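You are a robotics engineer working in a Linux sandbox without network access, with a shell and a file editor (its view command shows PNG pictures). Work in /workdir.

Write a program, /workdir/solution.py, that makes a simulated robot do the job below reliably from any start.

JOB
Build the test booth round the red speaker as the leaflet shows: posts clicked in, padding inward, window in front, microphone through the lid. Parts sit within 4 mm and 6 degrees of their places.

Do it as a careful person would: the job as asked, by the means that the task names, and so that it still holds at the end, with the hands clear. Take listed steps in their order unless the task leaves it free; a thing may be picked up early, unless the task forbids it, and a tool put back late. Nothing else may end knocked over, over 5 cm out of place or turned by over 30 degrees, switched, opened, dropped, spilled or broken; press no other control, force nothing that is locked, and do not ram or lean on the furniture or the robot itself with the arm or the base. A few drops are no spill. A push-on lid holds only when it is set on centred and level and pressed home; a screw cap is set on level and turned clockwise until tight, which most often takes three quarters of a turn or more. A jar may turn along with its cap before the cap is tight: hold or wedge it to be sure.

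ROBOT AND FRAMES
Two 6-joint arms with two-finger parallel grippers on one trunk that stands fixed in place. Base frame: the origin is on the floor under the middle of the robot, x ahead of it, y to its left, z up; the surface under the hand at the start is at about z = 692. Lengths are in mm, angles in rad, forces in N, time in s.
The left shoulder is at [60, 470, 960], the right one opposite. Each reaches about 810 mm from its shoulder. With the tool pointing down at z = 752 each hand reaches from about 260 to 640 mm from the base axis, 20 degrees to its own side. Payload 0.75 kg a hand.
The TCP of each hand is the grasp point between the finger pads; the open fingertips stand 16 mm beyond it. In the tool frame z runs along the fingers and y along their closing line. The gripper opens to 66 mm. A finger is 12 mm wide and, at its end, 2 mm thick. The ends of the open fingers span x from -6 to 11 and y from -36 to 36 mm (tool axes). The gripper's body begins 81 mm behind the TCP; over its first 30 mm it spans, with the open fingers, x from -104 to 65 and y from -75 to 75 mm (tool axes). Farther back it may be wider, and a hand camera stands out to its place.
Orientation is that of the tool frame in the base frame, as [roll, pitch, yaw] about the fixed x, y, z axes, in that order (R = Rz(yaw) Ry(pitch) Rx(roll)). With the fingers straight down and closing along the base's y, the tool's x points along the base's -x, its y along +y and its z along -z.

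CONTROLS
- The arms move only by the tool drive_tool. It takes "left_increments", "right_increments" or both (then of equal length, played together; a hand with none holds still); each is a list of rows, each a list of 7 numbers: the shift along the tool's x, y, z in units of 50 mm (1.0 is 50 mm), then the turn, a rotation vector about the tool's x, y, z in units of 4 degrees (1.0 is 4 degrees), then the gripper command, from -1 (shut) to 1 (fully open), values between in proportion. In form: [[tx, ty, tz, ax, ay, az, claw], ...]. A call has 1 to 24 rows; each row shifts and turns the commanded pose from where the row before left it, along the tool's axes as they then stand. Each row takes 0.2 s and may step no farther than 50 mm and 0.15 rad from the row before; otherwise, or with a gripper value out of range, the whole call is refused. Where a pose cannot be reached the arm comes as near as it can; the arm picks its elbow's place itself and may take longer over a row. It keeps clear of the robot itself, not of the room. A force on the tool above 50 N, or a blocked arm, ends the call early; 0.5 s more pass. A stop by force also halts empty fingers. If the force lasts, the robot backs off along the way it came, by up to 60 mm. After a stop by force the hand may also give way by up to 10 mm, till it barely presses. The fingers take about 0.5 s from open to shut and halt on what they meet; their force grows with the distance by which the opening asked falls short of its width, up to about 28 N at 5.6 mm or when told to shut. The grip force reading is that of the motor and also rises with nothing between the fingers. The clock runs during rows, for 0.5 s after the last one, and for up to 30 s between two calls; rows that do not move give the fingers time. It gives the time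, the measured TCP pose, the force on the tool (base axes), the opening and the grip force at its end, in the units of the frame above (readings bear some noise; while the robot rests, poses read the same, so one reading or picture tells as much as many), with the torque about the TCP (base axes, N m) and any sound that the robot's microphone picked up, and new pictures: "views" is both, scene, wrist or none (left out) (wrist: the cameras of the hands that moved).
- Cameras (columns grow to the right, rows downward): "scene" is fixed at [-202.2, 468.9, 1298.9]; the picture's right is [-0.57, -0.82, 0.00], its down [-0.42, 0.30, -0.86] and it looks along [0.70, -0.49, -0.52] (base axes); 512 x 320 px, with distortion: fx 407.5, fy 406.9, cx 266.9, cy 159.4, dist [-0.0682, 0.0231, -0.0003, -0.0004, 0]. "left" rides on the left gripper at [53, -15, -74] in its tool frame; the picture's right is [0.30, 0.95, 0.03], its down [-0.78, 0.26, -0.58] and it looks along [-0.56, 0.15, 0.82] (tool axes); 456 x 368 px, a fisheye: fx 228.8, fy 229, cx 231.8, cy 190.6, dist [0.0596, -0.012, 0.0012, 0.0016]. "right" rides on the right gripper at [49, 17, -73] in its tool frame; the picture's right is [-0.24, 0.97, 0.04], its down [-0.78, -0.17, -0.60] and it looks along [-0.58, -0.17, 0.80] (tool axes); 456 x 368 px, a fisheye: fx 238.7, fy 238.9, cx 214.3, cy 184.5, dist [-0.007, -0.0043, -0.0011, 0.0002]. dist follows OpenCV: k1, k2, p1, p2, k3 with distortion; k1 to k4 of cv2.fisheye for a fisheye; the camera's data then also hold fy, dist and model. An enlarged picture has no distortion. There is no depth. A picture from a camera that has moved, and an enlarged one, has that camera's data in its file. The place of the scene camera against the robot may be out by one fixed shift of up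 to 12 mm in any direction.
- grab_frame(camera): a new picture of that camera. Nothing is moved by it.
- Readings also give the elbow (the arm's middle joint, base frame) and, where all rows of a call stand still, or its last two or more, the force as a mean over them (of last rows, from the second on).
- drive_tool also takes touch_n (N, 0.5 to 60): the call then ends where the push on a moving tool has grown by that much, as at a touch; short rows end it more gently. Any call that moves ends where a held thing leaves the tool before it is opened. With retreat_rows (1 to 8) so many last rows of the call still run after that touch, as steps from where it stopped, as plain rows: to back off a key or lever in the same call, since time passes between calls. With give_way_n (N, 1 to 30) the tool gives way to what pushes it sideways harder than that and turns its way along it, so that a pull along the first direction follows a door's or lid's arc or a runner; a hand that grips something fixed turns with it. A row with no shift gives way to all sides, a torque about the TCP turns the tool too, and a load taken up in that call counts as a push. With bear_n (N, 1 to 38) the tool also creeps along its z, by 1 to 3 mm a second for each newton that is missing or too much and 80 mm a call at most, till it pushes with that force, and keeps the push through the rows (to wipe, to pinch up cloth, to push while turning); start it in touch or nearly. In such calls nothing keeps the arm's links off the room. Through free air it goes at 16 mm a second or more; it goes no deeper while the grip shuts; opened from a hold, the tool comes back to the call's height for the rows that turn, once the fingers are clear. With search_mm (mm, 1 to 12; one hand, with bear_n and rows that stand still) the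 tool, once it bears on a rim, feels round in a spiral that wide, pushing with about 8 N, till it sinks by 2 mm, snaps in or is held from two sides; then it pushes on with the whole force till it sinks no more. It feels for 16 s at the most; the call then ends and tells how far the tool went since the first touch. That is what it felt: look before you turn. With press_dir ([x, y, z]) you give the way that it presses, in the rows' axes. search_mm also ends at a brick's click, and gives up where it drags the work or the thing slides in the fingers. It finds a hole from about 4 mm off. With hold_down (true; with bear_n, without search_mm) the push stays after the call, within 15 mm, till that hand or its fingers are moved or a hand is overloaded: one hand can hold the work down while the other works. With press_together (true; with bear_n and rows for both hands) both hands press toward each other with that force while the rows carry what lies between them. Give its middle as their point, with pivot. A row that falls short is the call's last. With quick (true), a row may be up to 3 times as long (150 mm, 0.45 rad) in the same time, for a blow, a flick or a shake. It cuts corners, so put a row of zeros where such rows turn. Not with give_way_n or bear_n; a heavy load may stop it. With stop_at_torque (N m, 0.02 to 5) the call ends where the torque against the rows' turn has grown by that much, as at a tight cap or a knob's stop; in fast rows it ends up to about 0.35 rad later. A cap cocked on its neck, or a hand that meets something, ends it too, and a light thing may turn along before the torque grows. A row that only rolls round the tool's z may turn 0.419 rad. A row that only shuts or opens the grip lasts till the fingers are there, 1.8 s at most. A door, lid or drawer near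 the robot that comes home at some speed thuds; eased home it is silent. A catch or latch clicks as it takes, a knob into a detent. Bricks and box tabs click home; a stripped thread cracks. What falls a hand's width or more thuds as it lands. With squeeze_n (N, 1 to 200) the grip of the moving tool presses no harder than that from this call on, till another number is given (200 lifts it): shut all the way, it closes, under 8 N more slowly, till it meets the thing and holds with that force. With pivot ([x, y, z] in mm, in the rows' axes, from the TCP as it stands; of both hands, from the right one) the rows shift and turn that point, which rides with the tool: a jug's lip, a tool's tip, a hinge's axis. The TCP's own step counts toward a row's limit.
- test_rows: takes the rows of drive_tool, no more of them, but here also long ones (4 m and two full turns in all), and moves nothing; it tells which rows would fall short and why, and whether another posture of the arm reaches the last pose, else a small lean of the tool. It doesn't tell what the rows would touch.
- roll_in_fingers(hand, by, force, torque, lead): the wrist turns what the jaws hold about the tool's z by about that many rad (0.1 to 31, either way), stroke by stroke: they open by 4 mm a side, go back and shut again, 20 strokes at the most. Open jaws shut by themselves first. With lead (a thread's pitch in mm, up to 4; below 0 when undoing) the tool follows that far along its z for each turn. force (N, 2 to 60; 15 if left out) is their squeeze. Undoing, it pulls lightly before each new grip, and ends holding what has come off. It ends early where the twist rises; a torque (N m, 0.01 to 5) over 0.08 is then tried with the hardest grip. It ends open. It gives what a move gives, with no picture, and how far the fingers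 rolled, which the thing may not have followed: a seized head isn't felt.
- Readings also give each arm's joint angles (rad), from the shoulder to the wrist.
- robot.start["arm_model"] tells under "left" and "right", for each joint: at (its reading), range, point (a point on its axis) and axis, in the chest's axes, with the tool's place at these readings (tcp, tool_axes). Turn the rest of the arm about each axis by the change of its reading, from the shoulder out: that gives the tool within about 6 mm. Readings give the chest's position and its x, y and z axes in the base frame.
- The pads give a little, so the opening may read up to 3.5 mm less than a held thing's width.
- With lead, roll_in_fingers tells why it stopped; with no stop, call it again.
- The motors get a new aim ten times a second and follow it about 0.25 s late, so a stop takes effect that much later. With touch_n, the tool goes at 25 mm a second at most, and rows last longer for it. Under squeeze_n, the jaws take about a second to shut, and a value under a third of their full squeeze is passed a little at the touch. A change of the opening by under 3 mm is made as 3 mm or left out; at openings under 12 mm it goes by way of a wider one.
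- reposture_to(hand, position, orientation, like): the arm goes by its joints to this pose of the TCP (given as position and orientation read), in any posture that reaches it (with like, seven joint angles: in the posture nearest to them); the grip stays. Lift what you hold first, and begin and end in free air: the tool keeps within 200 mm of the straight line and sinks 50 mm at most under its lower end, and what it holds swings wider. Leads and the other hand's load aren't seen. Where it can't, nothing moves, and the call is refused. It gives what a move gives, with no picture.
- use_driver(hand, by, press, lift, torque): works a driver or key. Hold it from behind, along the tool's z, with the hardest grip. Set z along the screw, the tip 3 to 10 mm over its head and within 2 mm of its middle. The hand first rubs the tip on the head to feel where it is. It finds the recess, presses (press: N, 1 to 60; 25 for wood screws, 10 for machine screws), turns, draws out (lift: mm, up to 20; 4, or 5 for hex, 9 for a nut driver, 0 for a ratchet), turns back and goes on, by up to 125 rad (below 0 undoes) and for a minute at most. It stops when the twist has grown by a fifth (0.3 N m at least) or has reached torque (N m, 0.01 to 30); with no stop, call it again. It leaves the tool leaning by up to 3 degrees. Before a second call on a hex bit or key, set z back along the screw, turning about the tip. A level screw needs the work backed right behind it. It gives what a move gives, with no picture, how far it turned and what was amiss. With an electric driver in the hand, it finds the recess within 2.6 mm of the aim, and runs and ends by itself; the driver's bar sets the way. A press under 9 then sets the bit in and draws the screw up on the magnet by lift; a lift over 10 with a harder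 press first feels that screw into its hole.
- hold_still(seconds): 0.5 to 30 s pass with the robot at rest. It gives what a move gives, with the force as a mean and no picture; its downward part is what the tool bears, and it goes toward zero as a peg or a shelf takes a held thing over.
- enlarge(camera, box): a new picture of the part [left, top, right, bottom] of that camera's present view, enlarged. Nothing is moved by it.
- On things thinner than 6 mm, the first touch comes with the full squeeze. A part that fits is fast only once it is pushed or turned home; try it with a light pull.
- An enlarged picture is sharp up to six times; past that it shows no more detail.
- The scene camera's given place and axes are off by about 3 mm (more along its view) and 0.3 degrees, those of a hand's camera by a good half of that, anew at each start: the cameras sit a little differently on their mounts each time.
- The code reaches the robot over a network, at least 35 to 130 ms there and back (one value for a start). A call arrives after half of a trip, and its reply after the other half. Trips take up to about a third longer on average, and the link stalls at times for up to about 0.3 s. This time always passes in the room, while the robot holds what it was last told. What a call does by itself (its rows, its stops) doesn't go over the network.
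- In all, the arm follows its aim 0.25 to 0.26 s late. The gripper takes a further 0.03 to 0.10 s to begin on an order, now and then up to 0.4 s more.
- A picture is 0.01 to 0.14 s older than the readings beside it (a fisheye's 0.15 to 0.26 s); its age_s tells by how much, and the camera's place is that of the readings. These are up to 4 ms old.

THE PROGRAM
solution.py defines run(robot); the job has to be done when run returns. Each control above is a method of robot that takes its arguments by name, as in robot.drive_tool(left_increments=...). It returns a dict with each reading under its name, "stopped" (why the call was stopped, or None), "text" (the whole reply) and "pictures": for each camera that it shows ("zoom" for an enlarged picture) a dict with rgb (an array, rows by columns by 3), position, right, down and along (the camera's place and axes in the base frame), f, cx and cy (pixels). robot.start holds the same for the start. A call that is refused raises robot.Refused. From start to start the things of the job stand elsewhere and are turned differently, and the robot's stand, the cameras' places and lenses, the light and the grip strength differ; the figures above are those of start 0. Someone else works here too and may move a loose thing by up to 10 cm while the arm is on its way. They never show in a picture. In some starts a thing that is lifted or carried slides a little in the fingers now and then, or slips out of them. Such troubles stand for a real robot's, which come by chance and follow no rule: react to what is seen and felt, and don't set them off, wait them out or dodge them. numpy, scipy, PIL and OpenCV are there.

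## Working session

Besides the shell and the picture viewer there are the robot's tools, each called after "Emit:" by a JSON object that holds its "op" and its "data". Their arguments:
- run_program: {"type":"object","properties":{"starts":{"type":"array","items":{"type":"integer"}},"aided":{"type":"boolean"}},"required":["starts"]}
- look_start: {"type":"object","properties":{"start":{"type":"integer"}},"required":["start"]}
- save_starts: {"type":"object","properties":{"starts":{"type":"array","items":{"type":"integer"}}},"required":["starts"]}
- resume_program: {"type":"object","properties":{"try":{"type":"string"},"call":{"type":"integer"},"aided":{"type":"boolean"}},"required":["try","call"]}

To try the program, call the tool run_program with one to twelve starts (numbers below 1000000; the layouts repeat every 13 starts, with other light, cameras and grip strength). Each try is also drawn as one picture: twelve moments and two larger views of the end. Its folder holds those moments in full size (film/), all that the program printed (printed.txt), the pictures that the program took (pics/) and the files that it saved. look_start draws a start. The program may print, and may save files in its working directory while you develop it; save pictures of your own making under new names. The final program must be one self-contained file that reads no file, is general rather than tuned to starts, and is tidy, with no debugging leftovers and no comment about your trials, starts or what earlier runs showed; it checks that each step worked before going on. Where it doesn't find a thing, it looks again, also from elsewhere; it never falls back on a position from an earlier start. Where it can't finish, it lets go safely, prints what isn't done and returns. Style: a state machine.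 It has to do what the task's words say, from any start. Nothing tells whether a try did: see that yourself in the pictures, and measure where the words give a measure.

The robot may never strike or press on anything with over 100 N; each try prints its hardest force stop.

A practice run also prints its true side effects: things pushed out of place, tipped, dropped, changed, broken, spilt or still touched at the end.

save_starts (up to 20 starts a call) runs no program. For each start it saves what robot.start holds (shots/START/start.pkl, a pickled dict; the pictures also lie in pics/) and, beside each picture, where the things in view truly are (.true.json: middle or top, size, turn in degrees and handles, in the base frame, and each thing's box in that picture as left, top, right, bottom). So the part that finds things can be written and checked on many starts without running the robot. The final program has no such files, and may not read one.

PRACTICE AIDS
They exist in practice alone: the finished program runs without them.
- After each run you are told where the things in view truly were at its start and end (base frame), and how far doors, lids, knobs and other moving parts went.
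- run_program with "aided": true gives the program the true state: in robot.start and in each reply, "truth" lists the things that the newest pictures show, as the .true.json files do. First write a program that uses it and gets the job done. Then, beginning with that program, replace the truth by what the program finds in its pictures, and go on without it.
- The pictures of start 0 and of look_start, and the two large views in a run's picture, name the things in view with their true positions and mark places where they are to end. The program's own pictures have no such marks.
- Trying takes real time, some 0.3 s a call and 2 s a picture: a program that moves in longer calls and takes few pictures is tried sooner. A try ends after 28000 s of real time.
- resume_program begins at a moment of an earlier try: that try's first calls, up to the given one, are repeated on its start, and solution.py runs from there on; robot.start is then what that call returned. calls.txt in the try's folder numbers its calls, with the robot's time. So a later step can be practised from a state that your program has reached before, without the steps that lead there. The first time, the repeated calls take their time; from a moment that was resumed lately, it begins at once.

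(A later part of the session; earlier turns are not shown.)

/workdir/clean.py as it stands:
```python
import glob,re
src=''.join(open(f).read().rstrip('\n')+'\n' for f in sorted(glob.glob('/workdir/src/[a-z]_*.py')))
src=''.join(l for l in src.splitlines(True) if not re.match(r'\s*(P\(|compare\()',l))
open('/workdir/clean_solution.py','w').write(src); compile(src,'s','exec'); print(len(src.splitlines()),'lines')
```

```bash
cd /workdir && python3 clean.py && sed -n 1,620p clean_solution.py
```

```text
2476 lines
import contextlib
import itertools
import math
import time

import cv2
import numpy as np
from scipy.linalg import block_diag
from scipy.optimize import linear_sum_assignment
from scipy.sparse.csgraph import dijkstra
from scipy.spatial import ConvexHull
from scipy.spatial.distance import cdist
from scipy.spatial.transform import Rotation

X, Y, Z = np.eye(3)
DEG = math.pi / 180
GOLDEN = (1 + 5 ** 0.5) / 2
RANDOM = np.random.default_rng(0)


# ---------------------------------------------------------------- geometry

def rot(vector):
    return cv2.Rodrigues(np.asarray(vector, float))[0]


def rotvec(matrix):
    return Rotation.from_matrix(matrix).as_rotvec()


def pose(position=(0, 0, 0), axes=None):
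    out = np.eye(4)
    out[:3, 3] = position
    if axes is not None:
        out[:3, :3] = axes
    return out


def upright(position, yaw):
    return pose(position, rot(Z * yaw))


def inv(frame):
    return pose(-frame[:3, :3].T @ frame[:3, 3], frame[:3, :3].T)


def apply(frame, points):
    return np.asarray(points, float) @ frame[:3, :3].T + frame[:3, 3]


def shifted(frame, by):
    return pose(frame[:3, 3] + by, frame[:3, :3])


def unit(vector):
    vector = np.asarray(vector, float)
    return vector / np.maximum(np.linalg.norm(vector, axis=-1, keepdims=True), 1e-12)


def norm(vector):
    return float(np.linalg.norm(vector))


def wrap(angle, period=2 * math.pi):
    return (angle + period / 2) % period - period / 2


def yaw_of(frame):
    return math.atan2(frame[1, 0] - frame[0, 1], frame[0, 0] + frame[1, 1])


def tilt_of(frame):
    return math.acos(np.clip(frame[2, 2], -1, 1))


def between(a, b, share):
    turn = rotvec(a[:3, :3].T @ b[:3, :3])
    return pose(a[:3, 3] + share * (b[:3, 3] - a[:3, 3]), a[:3, :3] @ rot(turn * share))


def stride_between(a, b, lever):
    """The larger of the shift and of the turn at the end of a lever."""
    return max(norm(b[:3, 3] - a[:3, 3]), lever * norm(rotvec(a[:3, :3].T @ b[:3, :3])), 1e-6)


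def tool_axes(heading, lean=0.0):
    """Fingers down, leaning by `lean` toward `heading`, closing level and across it."""
    return rot(Z * heading) @ rot(-Y * lean) @ np.diag([-1.0, 1.0, -1.0])

# ---------------------------------------------------------------- pictures

BLURS = (7.0, 4.7, 3.2, 2.2, 1.5, 1.0)


class Picture:
    """A picture with its lens, the camera's place as it was read (`frame`) and as it is believed (`camera`)."""

    def __init__(self, data, camera=None):
        self.camera, self.known_slopes = camera, {}
        self.rgb = np.asarray(data["rgb"], np.float32)
        self.size = np.array(self.rgb.shape[1::-1])
        self.f = np.array([data["f"], data.get("fy", data["f"])], float)
        self.centre = np.array([data["cx"], data["cy"]], float) - 0.5
        self.fisheye = data.get("model") == "fisheye"
        self.dist = data.get("dist")
        u, _, vt = np.linalg.svd(np.array([data["right"], data["down"], data["along"]], float).T)
        self.frame = pose(data["position"], u @ vt)

    def project(self, points):
        """Pixels of points given in the camera's frame."""
        k = self.dist
        flat, depth = points[..., :2], points[..., 2:]
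        if self.fisheye:
            radius = np.maximum(np.linalg.norm(flat, axis=-1, keepdims=True), 1e-9)
            angle = np.arctan2(radius, depth)
            a2 = np.minimum(angle, 1.4) ** 2
            flat = flat / radius * angle * (1 + a2 * (k[0] + a2 * (k[1] + a2 * (k[2] + a2 * k[3]))))
        else:
            flat = flat / np.maximum(depth, 1.0)
        return flat * self.f + self.centre

    def inside(self, pixels, border=3):
        return np.all((pixels > border) & (pixels < self.size - 1 - border), axis=-1)

    def slopes(self, blur):
        """Change of log colour along columns and rows, scaled so that a sharp step gives its height."""
        if blur not in self.known_slopes:
            smooth = cv2.GaussianBlur(np.log(self.rgb + 12), (0, 0), blur)
            gain = 2.5 * math.hypot(blur, 0.9) / 8
            self.known_slopes[blur] = [cv2.Sobel(smooth, -1, *order, scale=gain) for order in ((1, 0), (0, 1))]
        return self.known_slopes[blur]


def sample(image, pixels, border=cv2.BORDER_REPLICATE):
    return cv2.remap(image, np.asarray(pixels, np.float32), None, cv2.INTER_LINEAR, borderMode=border)

# ---------------------------------------------------------------- shapes of the parts
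# Proportions of the kit. Its true size is these times a width and a height factor found in the pictures.

BASE_HALF, BASE_HIGH, BASE_SIDE = 95.0, 24.1, 22.8
SOCKET_AT, SOCKET_HALF = 66.1, 7.4
POCKET_HALF, POCKET_DEEP = (45.9, 28.85), 5.0
BLOCK_HALF, BLOCK_HIGH = (44.8, 27.8), 14.8
SPEAKER_RADIUS, SPEAKER_FOOT, SPEAKER_HIGH = 24.7, 4.5, 48.0
POST_HALF, POST_CORE, POST_SLOT, POST_HIGH = 9.9, 4.72, 3.26, 101.7
PEG_HALF, PEG_LONG = 6.5, 13.0
POST_SEAT, LID_SEAT, MIC_SEAT = 0.7, 96.3, 86.6
WALL_HALF, WALL_THICK, WALL_HIGH = 59.6, 4.8, 100.0
PAD_HALF, PAD_THICK, PAD_FOOT, PAD_TOP = 48.0, 12.0, 24.0, 82.0
LID_HALF, LID_HIGH, COLLAR_RADIUS, COLLAR_TOP, BORE_RADIUS = 80.35, 10.9, 16.8, 35.0, 7.5
MIC_RADIUS, MIC_HIGH, STEM_RADIUS, STEM_LONG = 10.9, 96.2, 6.1, 46.2
CAP_RADIUS, CAP_FOOT = 9.0, 92.0
RACK_HALF, RACK_HIGH, RACK_FLOOR = (140.25, 120.2), 25.7, 3.6
RACK_ROW, POST_LINE, PANE_LINE = (-100.0, -34.0, 32.0, 98.0), -75.0, 50.0
BOARD_HIGH, HOLDER_RADIUS, HOLDER_HIGH = 7.0, 16.0, 28.3
LABEL_HALF = 60.0
LEAFLET_SQUARE, LEAFLET_HALF, LEAFLET_ASIDE, LEAFLET_FOOT, LEAFLET_TOP = 36.5, 225.0, 107.0, -43.0, 262.0

CORNERS = np.array([(-1, -1), (1, -1), (1, 1), (-1, 1)], float)

# How log colour changes from outside an edge to inside it; ANY takes every change.
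ANY = (0.0, 0.0, 0.0)
DARK = (-0.45, -0.4, -0.3)
LIGHT = (0.4, 0.4, 0.35)
GREEN = (-1.0, 1.1, -0.15)
BLUE = (-1.5, 0.45, 1.05)
RED = (0.9, -0.8, -0.1)
ORANGE = (1.0, -0.3, -0.5)
WOOD = (0.8, 0.1, -1.0)


class Shape:
    """Edges to look for, convex solids that hide them and boxes to keep clear of. z is up."""

    def __init__(self):
        self.edges = []     # ends, normals of the two faces, their widths, tints as outline and as crease
        self.drums = []     # radius, foot, top, tint
        self.solids = []    # corner points, plane normals, plane offsets
        self.boxes = []     # middle, half size
        self.low, self.high = np.full(3, np.inf), np.full(3, -np.inf)

    def bulk(self, half, foot, top, middle=(0, 0)):
        self.boxes.append((np.array([*middle, (foot + top) / 2]), np.array([*half * np.ones(2), (top - foot) / 2])))

    def corners(self):
        return np.array(list(itertools.product(*zip(self.low, self.high))))

    def ball(self):
        return (self.low + self.high) / 2, norm(self.high - self.low) / 2

    def span(self, points):
        self.low, self.high = np.min([self.low, *points], axis=0), np.max([self.high, *points], axis=0)

    def edge(self, a, b, first, second, widths, outline, crease):
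        self.edges.append(np.concatenate([a, b, first, second, widths, outline, crease]).astype(float))
        self.span([a, b])

    def solid(self, points):
        points = np.asarray(points, float)
        planes = np.unique(ConvexHull(points).equations.round(6), axis=0)
        self.solids.append((points, planes[:, :3], -planes[:, 3]))
        self.span(points)

    def cuboid(self, low, high):
        self.solid([(x, y, z) for x in (low[0], high[0]) for y in (low[1], high[1]) for z in (low[2], high[2])])

    def rim(self, outline, z, up, widths, tint, crease, hole=False):
        """Level edges round an anticlockwise outline, at its top (up = 1) or its foot (up = -1)."""
        for a, b in zip(outline, np.roll(outline, -1, 0)):
            side = unit([b[1] - a[1], a[0] - b[0], 0]) * (-1 if hole else 1)
            self.edge([*a, z], [*b, z], Z * up, side, widths, tint, crease)

    def prism(self, outline, foot, top, tint, crease=ANY, footed=True, across=20.0):
        """Edges of an upright prism on an anticlockwise outline."""
        outline = np.asarray(outline, float)
        self.rim(outline, top, 1, (across, top - foot), tint, crease)
        if footed:
            self.rim(outline, foot, -1, (across, top - foot), tint, crease)
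        for before, here, after in zip(np.roll(outline, 1, 0), outline, np.roll(outline, -1, 0)):
            a, b = here - before, after - here
            if a[0] * b[1] - a[1] * b[0] > 0:
                self.edge([*here, foot], [*here, top], unit([a[1], -a[0], 0]), unit([b[1], -b[0], 0]),
                          (norm(a), norm(b)), tint, ANY)

    def box(self, half, foot, top, tint, crease=ANY, footed=True):
        self.prism(CORNERS * half, foot, top, tint, crease, footed, 2 * min(half))
        self.cuboid((-half[0], -half[1], foot), (*half, top))
        self.bulk(half, foot, top)

    def drum(self, radius, foot, top, tint, crease=ANY, footed=True, topped=True):
        if topped:
            self.rim(circle(radius), top, 1, (radius, top - foot), tint, crease)
        if footed:
            self.rim(circle(radius), foot, -1, (radius, top - foot), tint, crease)
        self.drums.append((radius, foot, top, tint))
        self.solid([(*p, z) for p in circle(radius * 0.99, 12) for z in (foot, top)])
        self.bulk(0.9 * radius, foot, top)


def circle(radius, sides=24):
    angles = np.arange(sides) * 2 * math.pi / sides
    return np.stack([np.cos(angles), np.sin(angles)], 1) * radius * (1.006 if sides == 24 else 1)


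def base_shape():
    """Origin in the middle of the top face, x along the pocket."""
    shape = Shape()
    shape.prism(CORNERS * BASE_HALF, -BASE_SIDE, 0, DARK, LIGHT)
    for corner in CORNERS:
        shape.rim(corner * SOCKET_AT + CORNERS * SOCKET_HALF, 0, 1, (20, 60), LIGHT, LIGHT, hole=True)
    shape.rim(CORNERS * POCKET_HALF, 0, 1, (20, POCKET_DEEP), -np.array(ORANGE), LIGHT, hole=True)
    for sign in (-1, 1):
        shape.cuboid((sign * POCKET_HALF[0], -BASE_HALF, -BASE_HIGH), (sign * BASE_HALF, BASE_HALF, 0))
        shape.cuboid((-BASE_HALF, sign * POCKET_HALF[1], -BASE_HIGH), (BASE_HALF, sign * BASE_HALF, 0))
    shape.bulk(BASE_HALF, -BASE_HIGH, 0)
    return shape


def block_shape():
    shape = Shape()
    shape.box(BLOCK_HALF, 0, BLOCK_HIGH, ANY)
    return shape


def speaker_shape():
    shape = Shape()
    shape.drum(SPEAKER_RADIUS, SPEAKER_FOOT, SPEAKER_HIGH, RED)
    shape.cuboid((-10, -10, 0), (10, 10, SPEAKER_FOOT))
    return shape


def post_shape():
    """Origin at the shoulder above the peg."""
    shape = Shape()
    h, c, s = POST_HALF, POST_CORE, POST_SLOT
    quarter = np.array([(h, -s), (c, -s), (c, s), (h, s), (h, h)])
    shape.prism(np.concatenate([quarter @ rot(Z * k * math.pi / 2)[:2, :2].T for k in range(4)]),
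                0, POST_HIGH, ANY, across=h - s)
    shape.cuboid((-c, -c, 0), (c, c, POST_HIGH))
    for corner in CORNERS:
        shape.cuboid((*corner * s, 0), (*corner * h, POST_HIGH))
    shape.bulk(h, 0, POST_HIGH)
    shape.box((PEG_HALF, PEG_HALF), -PEG_LONG, 0, ANY)
    return shape


def pane_shape(padded):
    """Origin in the middle of the lower edge, x along it, the padding toward +y."""
    shape = Shape()
    half = (WALL_HALF, WALL_THICK / 2)
    if padded:
        shape.box(half, 0, WALL_HIGH, GREEN)
        shape.cuboid((-PAD_HALF - 1, half[1], PAD_FOOT - 1), (PAD_HALF + 1, half[1] + PAD_THICK + 1, PAD_TOP + 1))
        shape.bulk((PAD_HALF, PAD_THICK / 2), PAD_FOOT, PAD_TOP, (0, half[1] + PAD_THICK / 2))
    else:
        shape.prism(CORNERS * half, 0, WALL_HIGH, BLUE, across=WALL_THICK)
        shape.bulk(half, 0, WALL_HIGH)
    return shape


def lid_shape():
    shape = Shape()
    shape.box((LID_HALF, LID_HALF), 0, LID_HIGH, GREEN, LIGHT)
    shape.drum(COLLAR_RADIUS, LID_HIGH, COLLAR_TOP, DARK)
    shape.rim(circle(BORE_RADIUS), COLLAR_TOP, 1, (9, 60), LIGHT, LIGHT, hole=True)
    return shape


def microphone_shape():
    """Origin at the tip of the stem."""
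    shape = Shape()
    shape.drum(STEM_RADIUS, 0, STEM_LONG, ANY, topped=False)
    shape.drum(MIC_RADIUS, STEM_LONG, CAP_FOOT, ANY, topped=False)
    shape.rim(circle(MIC_RADIUS), CAP_FOOT, 1, (0.01, 60), ANY, ANY)
    shape.rim(circle(CAP_RADIUS), MIC_HIGH, 1, (CAP_RADIUS, 60), ANY, ANY)
    return shape


def slab_shape(high):
    """The rack or the board: origin in the middle of the top face, x along the row of posts."""
    shape = Shape()
    shape.box(RACK_HALF, -high, 0, WOOD)
    return shape


def holder_shape():
    shape = Shape()
    shape.drum(HOLDER_RADIUS, 0, HOLDER_HIGH, ANY)
    shape.rim(circle(STEM_RADIUS + 0.8), HOLDER_HIGH, 1, (9, 60), LIGHT, LIGHT, hole=True)
    return shape


def leaflet_shape():
    """Origin in the middle of the dark square on the sheet, z up the sheet, x through it."""
    shape = Shape()
    square, tint = np.column_stack([np.zeros(4), CORNERS * LEAFLET_SQUARE]), np.multiply(DARK, 0.08)
    for a, b in zip(square, np.roll(square, -1, 0)):
        shape.edge(a, b, -X, unit(a + b), (99, 0), tint, tint)
    shape.cuboid((1, LEAFLET_ASIDE - LEAFLET_HALF, LEAFLET_FOOT), (4, LEAFLET_ASIDE + LEAFLET_HALF, LEAFLET_TOP))
    shape.bulk((6, LEAFLET_HALF + 8), LEAFLET_FOOT + 6, LEAFLET_TOP, (2, LEAFLET_ASIDE))
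    return shape


def hand_shape(opening):
    """What a hand may hide, in the tool frame."""
    shape = Shape()
    for sign in (-1, 1):
        shape.solid([(side * x, sign * (opening / 2 + y), z) for z, x, thick in ((18, 7.5, 4), (-45, 31, 22), (-58, 36, 23))
                     for side in (-1, 1) for y in (-1, thick)])
        shape.cuboid((-25, sign * opening / 2, -58), (25, sign * (opening / 2 + 22), -81))
    shape.cuboid((-24, -77, -110), (26, 77, -80))
    shape.cuboid((-32, -38, -230), (32, 38, -110))
    shape.cuboid((-125, -30, -155), (-32, 30, -110))
    return shape


def hand_balls(opening, camera):
    """Balls (x, y, z, radius) that fill a hand, in the tool frame; those of the fingers come first."""
    finger = ((4.5, 2, 15, 3), (6, 3, 6, 4.5), (8.5, 4.5, -6, 6), (11, 6.5, -18, 8), (14, 8.5, -32, 10),
              (21, 10, -53, 13), (6, 10, -50, 12), (13, 10, -72, 14))
    balls = [(side * x, sign * (opening / 2 + y), z, r) for x, y, z, r in finger for side in (-1, 1) for sign in (-1, 1)]
    balls += [(0, y, -98, 25) for y in (-58, -30, 0, 30, 58)] + [(24, y, -106, 15) for y in (-55, -20, 20, 55)]
    balls += [(*camera + (7, 0, -9), 17), (0, 0, -138, 42), (0, 0, -185, 44), (-50, 0, -135, 20), (-95, 0, -133, 38)]
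    return np.array(balls, float)


FINGER_BALLS = 32


# ---------------------------------------------------------------- what is known of the scene

# Which of the size factors stretch a thing's x, y and z.
KIT, PAPER, FIXED = [0, 0, 1], [2, 2, 3], [5, 5, 5]


class Belief:
    """All uncertain quantities, six numbers to each member, with one covariance (mm, degrees, percent)."""

    def __init__(self):
        self.members, self.covariance = [], np.zeros((0, 0))
        self.size = Offsets(self, (5, 7, 4, 5, 0, 0))
        self.size.local = np.array([-4.0, 0, -5, -3, 0, 0])

    @property
    def scale(self):
        return 1 + self.size.local[KIT] / 100

    def add(self, member):
        self.members.append(member)
        self.covariance = block_diag(self.covariance, np.zeros((6, 6)))
        return slice(len(self.covariance) - 6, len(self.covariance))

    def saved(self):
        return [member.local for member in self.members], self.covariance.copy()

    def restore(self, saved):
        for member, local in zip(self.members, saved[0]):
            member.local = local
        self.covariance = np.pad(saved[1], (0, len(self.covariance) - len(saved[1])))


class Offsets:
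    """Six uncertain numbers."""

    def __init__(self, belief, spread):
        self.belief, self.local = belief, np.zeros(6)
        self.rows = belief.add(self)
        self.doubt(spread)

    def nudged(self, start, change):
        return start + change

    def doubt(self, spread, afresh=False, about=None):
        """Adds a spread, taken along the axes of the frame `about` (as seen from this member) if one is given."""
        covariance = self.belief.covariance
        if afresh:
            covariance[self.rows] = covariance[:, self.rows] = 0
        ways = np.diag(np.asarray(spread, float))
        if about is not None:
            ways = ways @ twists_of(about) / (1, 1, 1, DEG, DEG, DEG)
        covariance[self.rows, self.rows] += ways.T @ ways

    def spread(self):
        return np.sqrt(np.abs(np.diag(self.belief.covariance)[self.rows]))


class Node(Offsets):
    """An uncertain frame that may carry a shape. `local` is its place on its parent, counted from `seat`."""

    def __init__(self, belief, shape=None, parent=None, local=None, spread=(0,) * 6, seat=(0, 0, 0), factors=KIT):
        super().__init__(belief, spread)
        self.shape, self.factors = shape, factors
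        self.parent, self.seat = parent, np.asarray(seat, float)
        self.local = np.eye(4) if local is None else local

    @property
    def scale(self):
        return 1 + self.belief.size.local[self.factors] / 100

    def put(self, parent, local, spread, seat=(0, 0, 0), about=None):
        self.parent, self.local, self.seat = parent, local, np.asarray(seat, float)
        self.doubt(spread, True, about)

    @contextlib.contextmanager
    def imagined_at(self, frame):
        kept = self.local
        self.local = kept @ inv(self.world()) @ frame
        try:
            yield
        finally:
            self.local = kept

    def count_from(self, yaw):
        """Turns the frame about its z; what is known of its place stays."""
        covariance, turn = self.belief.covariance, np.kron(np.eye(2), rot(Z * yaw))
        self.local = self.local @ upright((0, 0, 0), yaw)
        covariance[self.rows] = turn.T @ covariance[self.rows]
        covariance[:, self.rows] = covariance[:, self.rows] @ turn

    def nudged(self, start, change):
        return start @ pose(change[:3], rot(change[3:] * DEG))

    def world(self):
        own = shifted(self.local, self.seat * self.scale)
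        return own if self.parent is None else self.parent.world() @ own

    def at(self, point=(0, 0, 0)):
        """Where a point given in kit units lies in the base frame."""
        return apply(self.world(), np.asarray(point, float) * self.scale)

    def motions(self):
        """The members that this frame's place depends on, each with its six twists in the base frame."""
        return [(self, twists_of(self.world()))] + ([] if self.parent is None else self.parent.motions())


def twists_of(frame):
    """Rows of speed at the origin and spin: for 1 mm along, then 1 degree about, each axis of the frame."""
    axes = frame[:3, :3].T
    return np.block([[axes, np.zeros((3, 3))], [np.cross(frame[:3, 3], axes) * DEG, axes * DEG]])


# ---------------------------------------------------------------- fitting shapes to pictures

class Marks:
    """Points on the edges that one picture shows, each in the frame of its own part."""

    def __init__(self, picture, parts, screens, spacing):
        self.picture, self.parts = picture, parts
        to_camera = inv(picture.camera.world())
        rows = [np.zeros((0, 14))]
        for index, part in enumerate(parts):
            found = self._facing(part.shape, to_camera @ part.world(), part.scale, spacing)
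            rows.append(np.column_stack([found, np.full(len(found), index)]))
        self.keep(np.concatenate(rows))
        points = self.in_camera()
        shown = (points[:, 2] > 20) & picture.inside(picture.project(points))
        self.in_view = shown.sum() / max(len(shown), 1)
        self.keep(self.rows[shown][~hidden(points[shown], to_camera, {*parts, *screens})])

    def keep(self, rows):
        self.rows = rows
        self.points, self.tangents, self.outward, self.tints = (rows[:, k:k + 3] for k in (0, 3, 6, 9))
        self.edge, self.owner = rows[:, 12].astype(int), rows[:, 13].astype(int)

    def _facing(self, shape, to_camera, scale, spacing):
        eye = inv(to_camera)[:3, 3]
        edges = list(shape.edges)
        for radius, foot, top, tint in shape.drums:
            gap = math.hypot(eye[0], eye[1]) / scale[0]
            for sign in (-1, 1) if gap > 1.2 * radius else ():
                angle = math.atan2(eye[1], eye[0]) + sign * math.acos(radius / gap)
                out = np.array([math.cos(angle), math.sin(angle), 0])
                toward = unit(eye * (1, 1, 0) / scale[0] - out * radius)
                edges.append(np.concatenate([out * radius + Z * foot, out * radius + Z * top, toward,
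                                             unit(out - 0.01 * toward), (99, 99), tint, tint]))
        edges = np.array(edges)
        a, b = edges[:, :3], edges[:, 3:6]
        focal = self.picture.f[0]
        sweep = np.linalg.norm(unit(a * scale - eye) - unit(b * scale - eye), axis=1) * focal
        taken = (sweep > 1.3) & (np.arange(len(edges)) % np.ceil(3.5 / (sweep + 0.01)) == 0)
        counts = (taken * np.clip(np.round(sweep / spacing), 1, 60)).astype(int)
        number = np.repeat(np.arange(len(edges)), counts)
        share = (np.arange(len(number)) - np.repeat(np.cumsum(counts) - counts, counts) + 0.5) / counts[number]
        e = edges[number]
        points = e[:, :3] + share[:, None] * (e[:, 3:6] - e[:, :3])
        sight = eye - points * scale
        spread = focal / (sight ** 2).sum(1)
        first = (sight * e[:, 6:9]).sum(1) * e[:, 12] * spread
        second = (sight * e[:, 9:12]).sum(1) * e[:, 13] * spread
        crease = (first > 0) & (second > 0)
        clear = np.where(crease, np.minimum(first, second) > 3, np.maximum(first, second) > 0)
        outward = np.where((first > 0)[:, None], e[:, 9:12], e[:, 6:9])
        outward = np.where(crease[:, None], outward, outward + np.where(
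            (np.maximum(first, second) < 20)[:, None], e[:, 6:9] + e[:, 9:12], 0))
        tints = np.where(crease[:, None], e[:, 17:20], e[:, 14:17])
        return np.column_stack([points, unit(e[:, 3:6] - e[:, :3]), outward, tints, number])[clear]

    def in_camera(self, offsets=0.0):
        to_camera = inv(self.picture.camera.world())
        points = self.points + offsets
        for index, part in enumerate(self.parts):
            own = self.owner == index
            points[..., own, :] = apply(to_camera @ part.world(), points[..., own, :] * part.scale)
        return points

    def in_picture(self):
        """Pixels of the marks and the unit normals that point out of their edges."""
        nudges = 0.2 * np.array([0 * self.points, self.tangents, self.outward])
        pixels, along, out = self.picture.project(self.in_camera(nudges))
        normals = unit(along - pixels)[:, ::-1] * (1, -1)
        return pixels, normals * np.where(((out - pixels) * normals).sum(1) < 0, -1, 1)[:, None]

    def rates(self):
        """How the pixels change with each number of the belief."""
        camera, project = self.picture.camera, self.picture.project
        size, frame, points = camera.belief.size, camera.world(), self.in_camera()
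        pixels = project(points)
        by_shift = (project(points + 0.01 * frame[:3, None, :3]) - pixels).transpose(1, 2, 0) * 100
        by_twist = np.concatenate([by_shift, np.cross(apply(frame, points)[:, None], by_shift)], -1)
        rates = np.zeros((len(points), 2, len(camera.belief.covariance)))
        for member, twists in camera.motions():
            rates[:, :, member.rows] -= by_twist @ twists.T
        for index, part in enumerate(self.parts):
            own = self.owner == index
            for member, twists in part.motions():
                rates[own, :, member.rows] += by_twist[own] @ twists.T
        kept = size.local
        for k in {factor for part in self.parts for factor in part.factors}:
            size.local = kept + 0.01 * np.eye(6)[k]
            rates[:, :, size.rows.start + k] = (project(self.in_camera()) - pixels) * 100
        size.local = kept
        return rates


def hidden(points, to_camera, nodes):
    """Which points, given in a camera's frame, lie behind a solid of these nodes."""
    out = np.zeros(len(points), bool)
    for node in (node for node in nodes if node.shape.solids):
        to_node = inv(to_camera @ node.world())
        eye = to_node[:3, 3] / node.scale
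        rays = apply(to_node, points) / node.scale - eye
        middle, radius = node.shape.ball()
        near = np.flatnonzero(np.linalg.norm(np.cross(unit(rays), middle - eye), axis=1) < radius)
        for _, normals, offsets in node.shape.solids if len(near) else ():
            speed = rays[near] @ normals.T
            speed[np.abs(speed) < 1e-9] = 1e-9
            reach = (offsets - 0.06 - normals @ eye) / speed
            enter = np.where(speed < 0, reach, 0).max(1, initial=0)
            leave = np.where(speed > 0, reach, 1).min(1, initial=1)
            out[near] |= enter < leave
    return out


def strength(steps, tints):
    """0 to 1: how much colour steps (inside less outside) look like edges of these tints."""
    size = np.sqrt(np.einsum("...k,...k->...", steps, steps))
    signed = np.einsum("...k,...k->...", steps, tints)
    value = np.maximum(np.where(np.any(tints != 0, axis=-1), signed, 0.6 * size) - 0.02, 0)
    return value / (value + 0.12)


class Fit:
    """Changes the belief, within its spread, until the parts' edges lie on those in the pictures."""

    def __init__(self, pictures, parts, screens):
        self.pictures, self.parts, self.screens = pictures, list(parts), screens
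        self.belief = self.parts[0].belief
        self.start = self.belief.saved()
        values, vectors = np.linalg.eigh(self.belief.covariance)
        self.basis = vectors[:, values > 1e-9] * np.sqrt(values[values > 1e-9])
        self.state = np.zeros(self.basis.shape[1])
        self.normal = np.eye(len(self.state))
        self.marks, self.agreed, self.owner = [], np.zeros(0, bool), np.zeros(0, int)

    def set(self, state):
        self.state = state
        change = self.basis @ state
        for member, start in zip(self.belief.members, self.start[0]):
            member.local = member.nudged(start, change[member.rows])
```

```bash
cd /workdir && sed -n 620,1150p clean_solution.py
```

```text
    def accept(self):
        self.set(self.state)
        self.belief.covariance = self.basis @ np.linalg.solve(self.normal, self.basis.T)

    def _marks(self, spacing):
        return [m for m in (Marks(p, self.parts, self.screens, spacing) for p in self.pictures) if len(m.rows)]

    def _linear(self, marks):
        """Pixels, normals and the pixels' change with the state over all pictures, and each picture's rows."""
        pixels, normals = (np.concatenate(column) for column in zip(*(m.in_picture() for m in marks)))
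        rates = np.concatenate([m.rates() for m in marks])
        ends = np.cumsum([0] + [len(m.rows) for m in marks])
        return (pixels, normals, (rates.reshape(2 * len(pixels), -1) @ self.basis).reshape(len(pixels), 2, -1),
                [slice(a, b) for a, b in zip(ends, ends[1:])])

    def search(self, tries=600):
        """Coarse match: draws states from the expected spread and narrows in on the best."""
        marks = self._marks(14)
        if not marks:
            return self
        total = sum(len(m.rows) for m in marks)
        for m in marks:
            m.keep(m.rows[RANDOM.permutation(len(m.rows))[:math.ceil(len(m.rows) * 130 / total)]])
        pixels, normals, rates, spans = self._linear(marks)
        flat = rates.reshape(2 * len(pixels), -1)
        gains, ways = (a[..., -8:] for a in np.linalg.eigh(flat.T @ flat / len(pixels)))
        gains, rates, origin = np.sqrt(np.maximum(gains, 1e-9)), rates @ ways, self.state @ ways

        def merit(states, blur):
            places = pixels[:, None] + (rates @ states.T).transpose(0, 2, 1)
            score = sum(likeness(m.picture, blur, places[s], normals[s], m.tints) for m, s in zip(marks, spans))
            return score / len(pixels) - 0.004 * ((states + origin) ** 2 * np.minimum(gains / 3, 1)).sum(1)

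        states = RANDOM.normal(size=(3 * tries, len(gains))) * np.where(gains > gains.max() / 8, 1.15, 0.4)
        states[0] = 0
        blur = min(BLURS, key=lambda b: abs(b - gains.max() / 5))
        for blur in BLURS[BLURS.index(blur):]:
            best = states[np.argsort(-merit(states, blur))[:tries // 30]]
            scatter = np.minimum(0.9 * blur / gains, 0.5) * RANDOM.uniform(0.2, 1.2, (tries, 1))
            states = np.concatenate([best, np.resize(best, scatter.shape) + RANDOM.normal(size=scatter.shape) * scatter])
        self.set(self.state + ways @ best[0])
        return self

    def refine(self, reaches=(6, 3, 2)):
        """Fine match: least squares on the edge found beside each mark, with a shrinking reach in pixels."""
        for reach in reaches:
            self.marks = self._marks(7)
            if not self.marks:
                self.agreed, self.owner = self.agreed[:0], self.owner[:0]
                break
            pixels, normals, rates, spans = self._linear(self.marks)
            found = [edges_beside(m.picture, pixels[s], normals[s], m.tints, reach) for m, s in zip(self.marks, spans)]
            offsets, trust = (np.concatenate(column) for column in zip(*found))
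            group = np.unique(np.concatenate([(k * 50 + m.owner) * 1000 + m.edge for k, m in enumerate(self.marks)]),
                              return_inverse=True)[1]
            rates = np.einsum("ni,nik->nk", normals, rates)
            step = np.zeros(len(self.state))
            for width in np.geomspace(reach, max(0.6, reach / 4), 5):
                weights = trust / (1 + ((offsets - rates @ step) / width) ** 2) ** 2
                weights = weights / (0.3 + 0.1 * np.bincount(group, weights)[group])
                self.normal = rates.T @ (rates * weights[:, None]) + np.eye(len(step))
                step = np.linalg.solve(self.normal, rates.T @ (weights * offsets) - self.state)
            self.set(self.state + step)
            self.agreed = (np.abs(offsets - rates @ step) < 1.2) & (trust > 0.15)
            self.owner = np.concatenate([m.owner for m in self.marks])
        return self

    def match(self, part=None):
        """Share of the visible edges that the pictures confirm; low where few of them are in view."""
        agreed = self.agreed if part is None else self.agreed[self.owner == self.parts.index(part)]
        return agreed.sum() / max(len(agreed), 16)

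    def merit(self):
        return (self.match() + self.match(self.parts[0])) / 2 - 0.002 * self.state @ self.state


def likeness(picture, blur, places, normals, tints):
    """For each trial (second axis of `places`), how many marks lie on a fitting edge of the blurred picture."""
    across, down = (sample(s, places, cv2.BORDER_CONSTANT) for s in picture.slopes(blur))
    nx, ny = normals.astype(np.float32).T[:, :, None, None]
    steps, along = -(across * nx + down * ny), across * ny - down * nx
    power = np.einsum("nck,nck->nc", steps, steps)
    aligned = power / (power + 3 * np.einsum("nck,nck->nc", along, along) + 1e-6)
    return (strength(steps, tints[:, None].astype(np.float32)) * aligned).sum(0)


def edges_beside(picture, pixels, normals, tints, reach):
    """Distance along each normal to the likeliest edge, and that edge's strength."""
    span = np.arange(-reach - 3, reach + 3.1, 0.5)
    line = pixels[:, None] + span[None, :, None] * normals[:, None]
    along = (normals[:, ::-1] * (1, -1))[:, None]
    profile = sum(sample(picture.rgb, line + along * k) for k in (-2, -1, 0, 1, 2)) / 5
    logs = np.log(profile + 12)
    score = strength(1.25 * (logs[:, :-4] - logs[:, 4:]), tints[:, None])
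    peak = (score[:, 4:-4] >= score[:, 3:-5]) & (score[:, 4:-4] >= score[:, 5:-3])
    score = score[:, 4:-4] * peak
    best = np.argmax(score * np.exp(-0.5 * (span[6:-6] / reach) ** 2), 1)
    rows = np.arange(len(pixels))[:, None]
    near = best[:, None] + 6 + np.arange(-4, 5)
    rise = profile[rows, near - 1] - profile[rows, near + 1]
    rise = np.einsum("nsk,nk->ns", rise, rise[:, 3:6].sum(1))
    rise = np.maximum(rise - 0.4 * rise[:, 3:6].max(1, keepdims=True), 0) + 1e-9
    return (rise * span[near]).sum(1) / rise.sum(1), score[rows[:, 0], best]

# ---------------------------------------------------------------- the arm's chain of joints

def about_y(angle):
    c, s = math.cos(angle), math.sin(angle)
    return np.array([[c, 0, s], [0, 1, 0], [-s, 0, c]])


def about_z(angle):
    c, s = math.cos(angle), math.sin(angle)
    return np.array([[c, -s, 0], [s, c, 0], [0, 0, 1]])


class Chain:
    """Waist, shoulder, elbow and a three-joint wrist, with the same signs for both arms."""

    MOVING = [0, 1, 3, 4, 5, 6]

    def __init__(self, model, chest):
        point, axis = apply(chest, model["point"]), np.array(model["axis"]) @ chest[:3, :3].T
        tcp = apply(chest, model["tcp"])
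        self.shoulder = point[1]
        upper, fore = point[3] - point[1], point[5] - point[3]
        self.upper, self.fore, self.hand = norm(upper), norm(fore), norm(tcp - point[5])
        self.signs = np.sign([axis[0, 2], 1, 1, axis[4] @ fore, 1, axis[6] @ (tcp - point[5])])
        at = self.joints(model["at"])
        self.crook = math.atan2(upper @ about_z(at[0])[:, 0], upper[2]) - at[1]
        self.low, self.high = np.sort(np.array(model["range"])[self.MOVING] * self.signs[:, None], axis=1).T

    def joints(self, reading):
        return np.array(reading)[self.MOVING] * self.signs

    def links(self, q):
        """Tool pose, and a point on each joint's axis with that axis."""
        waist = about_z(q[0])
        elbow = self.shoulder + waist @ about_y(q[1] + self.crook)[:, 2] * self.upper
        forearm = waist @ about_y(q[1] + q[2])
        wrist = elbow + forearm[:, 2] * self.fore
        rolled = forearm @ about_z(q[3])
        axes = rolled @ about_y(q[4]) @ about_z(q[5])
        return (pose(wrist + axes[:, 2] * self.hand, axes),
                np.array([self.shoulder, self.shoulder, elbow, wrist, wrist, wrist]),
                np.array([Z, waist[:, 1], waist[:, 1], forearm[:, 2], rolled[:, 1], axes[:, 2]]))

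    def tool(self, q):
        return self.links(q)[0]

    def rates(self, q):
        """For each joint, the tool's shift and turn per rad."""
        tool, points, axes = self.links(q)
        return np.hstack([np.cross(axes, tool[:3, 3] - points), axes])

    def solve(self, tool, near=None):
        """Joint angles for a tool pose, elbow up and wrist bent forward; None beyond the arm's length."""
        wrist = tool[:3, 3] - tool[:3, 2] * self.hand - self.shoulder
        gap = norm(wrist)
        bend = (gap ** 2 - self.upper ** 2 - self.fore ** 2) / (2 * self.upper * self.fore)
        if abs(bend) >= 1:
            return None
        bend = math.acos(bend)
        waist = math.atan2(wrist[1], wrist[0])
        pitch = (math.atan2(math.hypot(wrist[0], wrist[1]), wrist[2])
                 - math.atan2(self.fore * math.sin(bend), self.upper + self.fore * math.cos(bend)))
        rest = (about_z(waist) @ about_y(pitch + bend)).T @ tool[:3, :3]
        q = np.array([waist, pitch - self.crook, bend + self.crook, math.atan2(rest[1, 2], rest[0, 2]),
                      math.acos(max(-1, min(1, rest[2, 2]))), math.atan2(rest[2, 1], -rest[2, 0])])
        return q if near is None else near + wrap(q - near)

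    def room(self, q):
        """Angle left before a joint's end, a stretched elbow or a straight wrist; below 0 if there is none."""
        if q is None:
            return -1.0
        return min((q - self.low).min(), (self.high - q).min(), (q[2] - self.crook - 0.2) / 2, 2.7 - q[2], q[4] - 0.2)


# ---------------------------------------------------------------- arms and cameras

OPEN = 66.0
STIFFNESS = np.array([80.0, 255.0, 230.0, 54.0, 95.0, 35.0]) * 1000     # N mm / rad


class Setback(Exception):
    """A step did not work out. `lost` is a thing that has to be looked for before the job goes on."""

    def __init__(self, reason, lost=None):
        super().__init__(reason)
        self.lost = lost


class Hand(Node):
    """The true tool frame: it follows from the read joint angles and their hidden offsets."""

    def __init__(self, belief, chain):
        stand = Node(belief)
        stand.doubt((2.5, 2.5, 2.5, 0.15, 0.15, 0.15), about=pose((400, 0, 900)))
        super().__init__(belief, hand_shape(OPEN), stand, factors=FIXED)
        self.offsets = Offsets(belief, (1.4, 0.5, 0.6, 3.3, 1.3, 2.4))
        self.chain, self.read = chain, np.zeros(6)

    @property
    def joints(self):
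        return self.read + self.offsets.local * DEG

    def world(self):
        return self.parent.world() @ self.chain.tool(self.joints) @ self.local

    def motions(self):
        _, points, axes = self.chain.links(self.joints)
        return [(self.offsets, np.hstack([np.cross(points, axes), axes]) * DEG)] + super().motions()


class Camera:
    """The camera on a hand."""

    def __init__(self, arm, belief):
        self.robot, self.name, self.arm = arm.robot, arm.side, arm
        self.lens = Picture(arm.robot.start["pictures"][arm.side])
        self.on_tool = inv(arm.reading) @ self.lens.frame
        self.node = Node(belief, parent=arm.hand, local=self.on_tool, spread=(1.8, 1.8, 2.4, 0.18, 0.18, 0.18))

    def _picture(self, control, name, **arguments):
        if not self.arm.rested:
            time.sleep(0.3)     # a picture is older than its readings
            self.arm.rested = True
        picture = Picture(control(camera=self.name, **arguments)["pictures"][name], self.node)
        self.arm.note_pose(picture.frame @ inv(self.on_tool))
        return picture

    def whole(self):
        return self._picture(self.robot.grab_frame, self.name)

    def close_up(self, points, border=8):
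        """An enlarged picture of the square that holds these points."""
        size = self.lens.size
        pixels = np.clip(self.lens.project(apply(inv(self.node.world()), points)), 0, size)
        low, high = pixels.min(0), pixels.max(0)
        half = np.clip((high - low).max() / 2 + border, size[0] / 12, size[1] / 2)
        middle = np.clip((low + high) / 2, half, size - half)
        box = [float(v) for v in (*(middle - half), *(middle + half))]
        return self._picture(self.robot.enlarge, "zoom", box=box)


class Lag:
    """Learns by how many degrees the joints trail their aim, from their weight and their friction."""

    # Rows: offset, droop per 500 mm of lever, drag against the way a joint moves, more drag per lever.
    USUAL = np.array([[0, 0, 0, 0, 0, 0], [0, 0.86, 0.93, 2.2, 1.9, 0],
                      [0.27, 0.1, 0.19, 0.13, 0.12, 0.28], [0, 0.48, 0.43, 0.9, 0.3, 0]])
    SPREAD = 0.1 + 0.3 * USUAL
    DRIFT = np.array([[0.12, 0.15, 0.15, 0.3, 0.2, 0.2], [0] * 6, [0.02, 0.05, 0.05, 0.05, 0.04, 0.03], [0] * 6])

    def __init__(self, chain):
        self.chain, self.gains, self.covariance = chain, self.USUAL.ravel(), np.diag(self.SPREAD.ravel() ** 2)

    def _terms(self, joints, way):
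        tool, points, axes = self.chain.links(joints)
        lever = np.cross(axes, tool[:3, 3] - 120 * tool[:3, 2] - points)[:, 2] / 500
        return np.hstack([np.diag(term) for term in (np.ones(6), lever, way, way * np.abs(lever))])

    def aim(self, joints, way):
        return joints + self._terms(joints, way) @ self.gains * DEG

    def forget(self, share):
        self.covariance = self.covariance + np.diag(self.DRIFT.ravel() ** 2) * share

    def learn(self, aim, joints, way, scatter):
        """Takes in where the joints that moved (way = 1 or -1) came to rest; the tool scatters by so many mm."""
        back = np.linalg.pinv(self.chain.rates(joints) * (DEG, DEG, DEG, 1, 1, 1)).T * np.repeat((scatter, 0.11), 3)
        moved = np.abs(way) == 1
        terms, noise = self._terms(joints, way)[moved], back[moved] @ back[moved].T + 0.001 * np.eye(moved.sum())
        gain = self.covariance @ terms.T @ np.linalg.inv(terms @ self.covariance @ terms.T + noise)
        self.gains = self.gains + gain @ np.clip((aim - joints)[moved] / DEG - terms @ self.gains, -1.5, 1.5)
        self.covariance = self.covariance - gain @ terms @ self.covariance


class Arm:
    """Drives one arm by its joints, aiming ahead by their lag."""

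    NEAR = 0.07 * DEG     # a joint this near to its goal is left to its friction

    def __init__(self, robot, side, belief):
        start = robot.start
        self.robot, self.side, self.other = robot, side, None
        self.chain = Chain(start["arm_model"][side], pose(start["chest position"], np.array(start["chest axes"]).T))
        self.hand, self.lag = Hand(belief, self.chain), Lag(self.chain)
        self.opening = self.width = OPEN
        self.load = self.grasp = None
        self.clicked = self.rested = False
        self.note(start)
        self.camera, self.aim = Camera(self, belief), self.reading

    def note(self, reply):
        def value(name):
            return np.array(reply[f"{self.side}_{name}"], float)

        self.reading = pose(value("position"), Rotation.from_euler("xyz", value("orientation")).as_matrix())
        self.force, before = value("force"), self.hand.read
        self.hand.read = self.chain.joints(value("joint angles"))
        self.note_pose(self.reading)
        if abs(value("width") - self.width) > 0.8:
            self.hand.shape = hand_shape(float(value("width")))
        self.width = float(value("width"))
        moved = np.abs(self.hand.read - before).max()
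        if moved > 0.25:
            self.hand.put(self.hand.parent, np.eye(4), (0.35, 0.35, 0.35, 0.1, 0.1, 0.1))
        elif moved > 0.004:
            self.hand.doubt(np.array([1, 1, 1, 0.3, 0.3, 0.3]) * (0.1 + moved))

    def note_pose(self, reading):
        joints = self.chain.solve(reading, self.hand.read)
        if joints is not None:
            self.hand.read = joints

    def holds(self):
        return self.load is not None and self.grasp.fits(self.width, self.load.scale)

    def joints_for(self, tool, near=None):
        return self.chain.solve(inv(self.hand.parent.world()) @ tool, near)

    def room(self, joints):
        return -1.0 if joints is None else self.chain.room(joints - self.hand.offsets.local * DEG)

    def tool_at(self, joints):
        return self.hand.parent.world() @ self.chain.tool(joints)

    def _goal(self, tool):
        joints = self.joints_for(tool @ inv(self.hand.local), self.hand.joints)
        if self.room(joints) < -0.06:
            raise Setback(f"the {self.side} arm does not reach")
        return joints - self.hand.offsets.local * DEG

    def _row(self, step):
        return np.round([*step[:3, 3] / 50, *rotvec(step[:3, :3]) / (4 * DEG), 2 * self.opening / OPEN - 1], 3).tolist()

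    def _call(self, control, **arguments):
        reply = control(**arguments)
        self.note(reply)
        self.other.note(reply)
        self.rested = False
        self.clicked |= any(word in str(reply.get("heard")) for word in ("snap", "click"))
        trouble = reply["stopped"] or next((why for name, why in reply.items() if "out of reach" in name and "meet" in str(why)), None)
        if trouble:
            self.aim, self.other.aim = self.reading, self.other.reading
            raise Setback(f"the {self.side} arm was stopped: {trouble}")

    def _drive(self, aims):
        """Plays rows through these joint angles and comes to rest."""
        rows = []
        for joints in aims:
            start, end = self.aim, self.chain.tool(joints)
            count = math.ceil(stride_between(start, end, 330) / 47)
            for k in range(count):
                rows.append(self._row(inv(self.aim) @ between(start, end, (k + 1) / count)))
                self.aim = self.aim @ pose(np.multiply(rows[-1][:3], 50), rot(np.multiply(rows[-1][3:6], 4 * DEG)))
        rows += [self._row(np.eye(4))] * (1 if rows else 2)
        for k in range(0, len(rows), 24):
            self._call(self.robot.drive_tool, **{self.side + "_increments": rows[k:k + 24]})

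    def _set(self, aim):
        """Goes straight to these joint angles, which is more exact than rows are."""
        tool = self.chain.tool(aim)
        try:
            self._call(self.robot.reposture_to, hand=self.side, position=tool[:3, 3].tolist(),
                       orientation=Rotation.from_matrix(tool[:3, :3]).as_euler("xyz").tolist(),
                       like=np.insert(aim * self.chain.signs, 2, 0).tolist())
            self.aim = tool
        except self.robot.Refused:
            self._drive([aim])

    def relax(self):
        """Aims the arm at where it stands, so that it presses on nothing."""
        self._set(self.lag.aim(self.hand.read, np.zeros(6)))

    def follow(self, path):
        """Goes through free air along these joint angles."""
        aims, start, goal = [], self.hand.read, self.hand.read
        way = np.zeros(6)
        for joints in path:
            before, goal = goal, joints - self.hand.offsets.local * DEG
            way = np.clip(way + (goal - before) / (3 * self.NEAR), -1, 1)
            aims.append(self.lag.aim(goal, way))
        self._drive(aims)
        if np.abs((goal - self.hand.read) * (2, 2, 1.5, 1, 1, 1)).max() > 7 * DEG:
            raise Setback(f"the {self.side} arm fell short")
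        self.lag.forget(min(1, 2 * np.abs(goal - start).max()))
        self.lag.learn(aims[-1], self.hand.read, way, 1.3)

    def step(self, tool, free=True):
        """A short, exact move to this pose of the tool; `free` if nothing is touched on it."""
        goal, before = self._goal(tool), self.hand.read
        way = np.clip((goal - before) / self.NEAR, -1, 1)
        aim = self.lag.aim(goal, way)
        self._set(aim)
        if free:
            moved = self.hand.read - before
            stuck = np.abs(moved) < self.NEAR
            self.lag.forget(0.05 + np.abs(moved).max())
            self.lag.learn(aim + stuck * way * self.NEAR, self.hand.read,
                           np.where(np.abs(moved) > 3 * self.NEAR, np.sign(moved), way), 0.3)

    def glide(self, tool, stride=15.0, free=True):
        """Steps straight to this pose of the tool."""
        start = self.hand.world()
        count = math.ceil(stride_between(start, tool, 150) / stride)
        for k in range(count):
            self.step(between(start, tool, (k + 1) / count), free)

    def press(self, tool, forces):
        """Holds this pose of the tool and pushes down with these forces, a row to each."""
        goal = self._goal(tool)
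        rates = self.chain.rates(goal)
        way = np.clip(np.linalg.solve(rates.T, (0, 0, -2, 0, 0, 0)) / self.NEAR, -1, 1)
        self._drive([self.lag.aim(goal, way) - rates[:, 2] * force / STIFFNESS for force in forces])

    def haul(self, tools, force):
        """Takes the tool through these poses against a level load, aiming ahead by as much as it is held back."""
        lead = np.zeros(6)
        for tool in tools + tools[-1:] * 3:
            goal = self._goal(tool)
            most = force * np.linalg.norm(self.chain.rates(goal)[:, :2], axis=1) / STIFFNESS
            self._set(self.lag.aim(goal, np.clip((goal - self.hand.read) / self.NEAR, -1, 1)) + lead)
            lead = np.clip(lead + 0.7 * (goal - self.hand.read), -most, most)

    def grip(self, opening):
        self.opening = float(np.clip(opening, 0, OPEN))
        self._drive([])


def joint_line(chain, start, end, stride=36.0):
    """Joint angles from start to end, about `stride` mm of the tool apart, easing in and out."""
    points = np.array([chain.tool(start + share * (end - start))[:3, 3] for share in np.linspace(0, 1, 5)])
    length = np.linalg.norm(np.diff(points, axis=0), axis=1).sum()
    count = 1 + math.ceil(max(length / stride, np.abs(end - start).max() / (0.003 * stride)))
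    speeds = np.minimum(np.minimum(np.arange(count), np.arange(count)[::-1]) + 0.7, 2)
    return [start + share * (end - start) for share in np.cumsum(speeds) / speeds.sum()]


# ---------------------------------------------------------------- parts, their grasps and their places

FINGERTIP = 18.0     # how far the fingers reach past the TCP
SEAT_PLAY = (1, 1, 1.5, 1, 1, 1.5)


class Grasp:
    """A pinch on `point` (kit units), with the fingertips `bite` mm past it."""

    def __init__(self, point, heading, lean, width, bite, cost=0.0):
        self.point, self.width, self.bite = np.array(point, float), width, bite
        self.axes, self.cost = tool_axes(heading * DEG, lean * DEG), cost

    def tool(self, scale, slant=(0, 0, 0)):
        axes = rot(np.multiply(slant, DEG)) @ self.axes
        return pose(self.point * scale + axes[:, 2] * (self.bite - FINGERTIP), axes)

    def fits(self, opening, scale):
        """Whether the fingers, shut to this opening, have the part between them."""
        return opening > 1.2 and -4.5 < opening - self.width * scale[0] < 3


class Kind:
    """`turns`: how many ways round it looks the same. `rise`: lift that frees it at the start.
    `travel`: how far it slides into its place. `press`: the hardest push to get it home (N).
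    `rests`: by how many degrees it may be tipped when it is left alone.
    `slants`: degrees about its axes by which a cramped hand may be askew; it turns as the fingers shut."""

    def __init__(self, name, shape, turns, grasps=(), rise=0, travel=0, press=0, rests=(0,), slants=()):
        self.name, self.shape, self.grasps, self.rests, self.slants = name, shape, grasps, rests, slants
        self.rise, self.travel, self.press = rise, travel, press
        self.turns = [upright((0, 0, 0), 2 * math.pi * k / turns) for k in range(turns)]
        self.round = turns > 4
        balls = []
        for middle, half in shape.boxes:
            radius = min(half)
            spans = [np.linspace(radius - h, h - radius, math.ceil(h / max(radius, 9) - 0.1)) for h in half]
            balls += [(*middle + offset, 1.15 * radius) for offset in itertools.product(*spans)]
        self.balls = np.array(balls)


def pane_grasps(headings, strip):
    """Pinches on the strips along the upper and lower edges; the fingertips keep within `strip` of the edge."""
    grasps = []
    for heading, x, facing, lean in itertools.product(headings, (-42, -28, -14, 0, 14, 28, 42), (0, 180),
                                                      range(-80, 81, 10)):
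        deep = strip - 7 * abs(math.sin(lean * DEG))
        if abs(lean) <= 50 or x * np.sign(lean) * (1 if heading == facing else -1) < -20:
            grasps.append(Grasp((x, 0, deep if facing else WALL_HIGH - deep), heading, facing + lean, WALL_THICK, 0,
                                (x / 60) ** 2))
    return grasps


def lying_grasps(width):
    """Shallow pinches on a rod that has fallen over."""
    return [Grasp((0, 0, z), 0, sign * lean, width, 4, 2) for z in (56, 80) for sign in (-1, 1) for lean in (40, 60, 90, 120)]


LEANS = range(-50, 61, 10)
BLOCK = Kind("sample block", block_shape(), 2, [
    Grasp((x, 0, 6.3 + 7 * abs(math.sin(lean * DEG))), 0, lean, 2 * BLOCK_HALF[1], 0, (x / 30) ** 2 + abs(lean) / 60)
    for x in (-24, -12, 0, 12, 24) for lean in LEANS], 25, POCKET_DEEP, 6,
    slants=[(a * tilt, 0, b * skew) for tilt, skew in ((2, 16), (6, 20), (8, 25)) for a, b in CORNERS])
SPEAKER = Kind("speaker", speaker_shape(), 24, [
    Grasp((0, 0, z), 0, lean, 2 * SPEAKER_RADIUS, 14, (z - 32) / 20) for z in (32, 42) for lean in LEANS], 25)
POST = Kind("post", post_shape(), 4, [
    Grasp((0, 0, z), 0, lean, 2 * POST_HALF, 10 + 5 * abs(math.cos(lean * DEG)), abs(z - 72) / 100)
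    for z in (12, 32, 72, 92) for lean in range(-170, 181, 10)] + lying_grasps(2 * POST_HALF), 30, PEG_LONG, 38, (0, 90))
WALL = Kind("padded wall", pane_shape(True), 1, pane_grasps((0, 180), 16), 38, POST_HIGH, 16)
WINDOW = Kind("window", pane_shape(False), 2, pane_grasps((0,), 28), 38, POST_HIGH, 16)
LID = Kind("lid", lid_shape(), 4, [
    Grasp((0, 0, 25), heading, lean, 2 * COLLAR_RADIUS, 9) for heading in range(0, 90, 15) for lean in LEANS], 25, 6, 16)
MICROPHONE = Kind("microphone", microphone_shape(), 24, [
    Grasp((0, 0, z), 0, lean, 2 * MIC_RADIUS, 15, abs(z - 70) / 100)
    for z in (56, 70, 84) for lean in range(-120, 121, 10)] + lying_grasps(2 * MIC_RADIUS), 40, STEM_LONG, 14, (0, 90))
POISED = 8.0     # how far above a post the fingertips shut before they press on it
PUSHES = [Grasp((6 * np.sign(lean) * math.cos(lean * DEG), 0, POST_HIGH + POISED + 6 * abs(math.sin(lean * DEG))),
                heading, lean, 0, 0) for heading in (0, 45) for lean in LEANS]
BASE = Kind("base", base_shape(), 2)
RACK = Kind("rack", slab_shape(RACK_HIGH), 1)
BOARD = Kind("board", slab_shape(BOARD_HIGH), 2)
HOLDER = Kind("holder", holder_shape(), 24)
LEAFLET = Kind("leaflet", leaflet_shape(), 4, rests=(29,))
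STANDS = BASE, RACK, BOARD


class Part(Node):
    """A thing of the kit. `origin` is the Place where it was first found; `fast` tells that it sits for good."""

    def __init__(self, belief, kind, parent, local=None, spread=(0,) * 6, seat=(0, 0, 0)):
```

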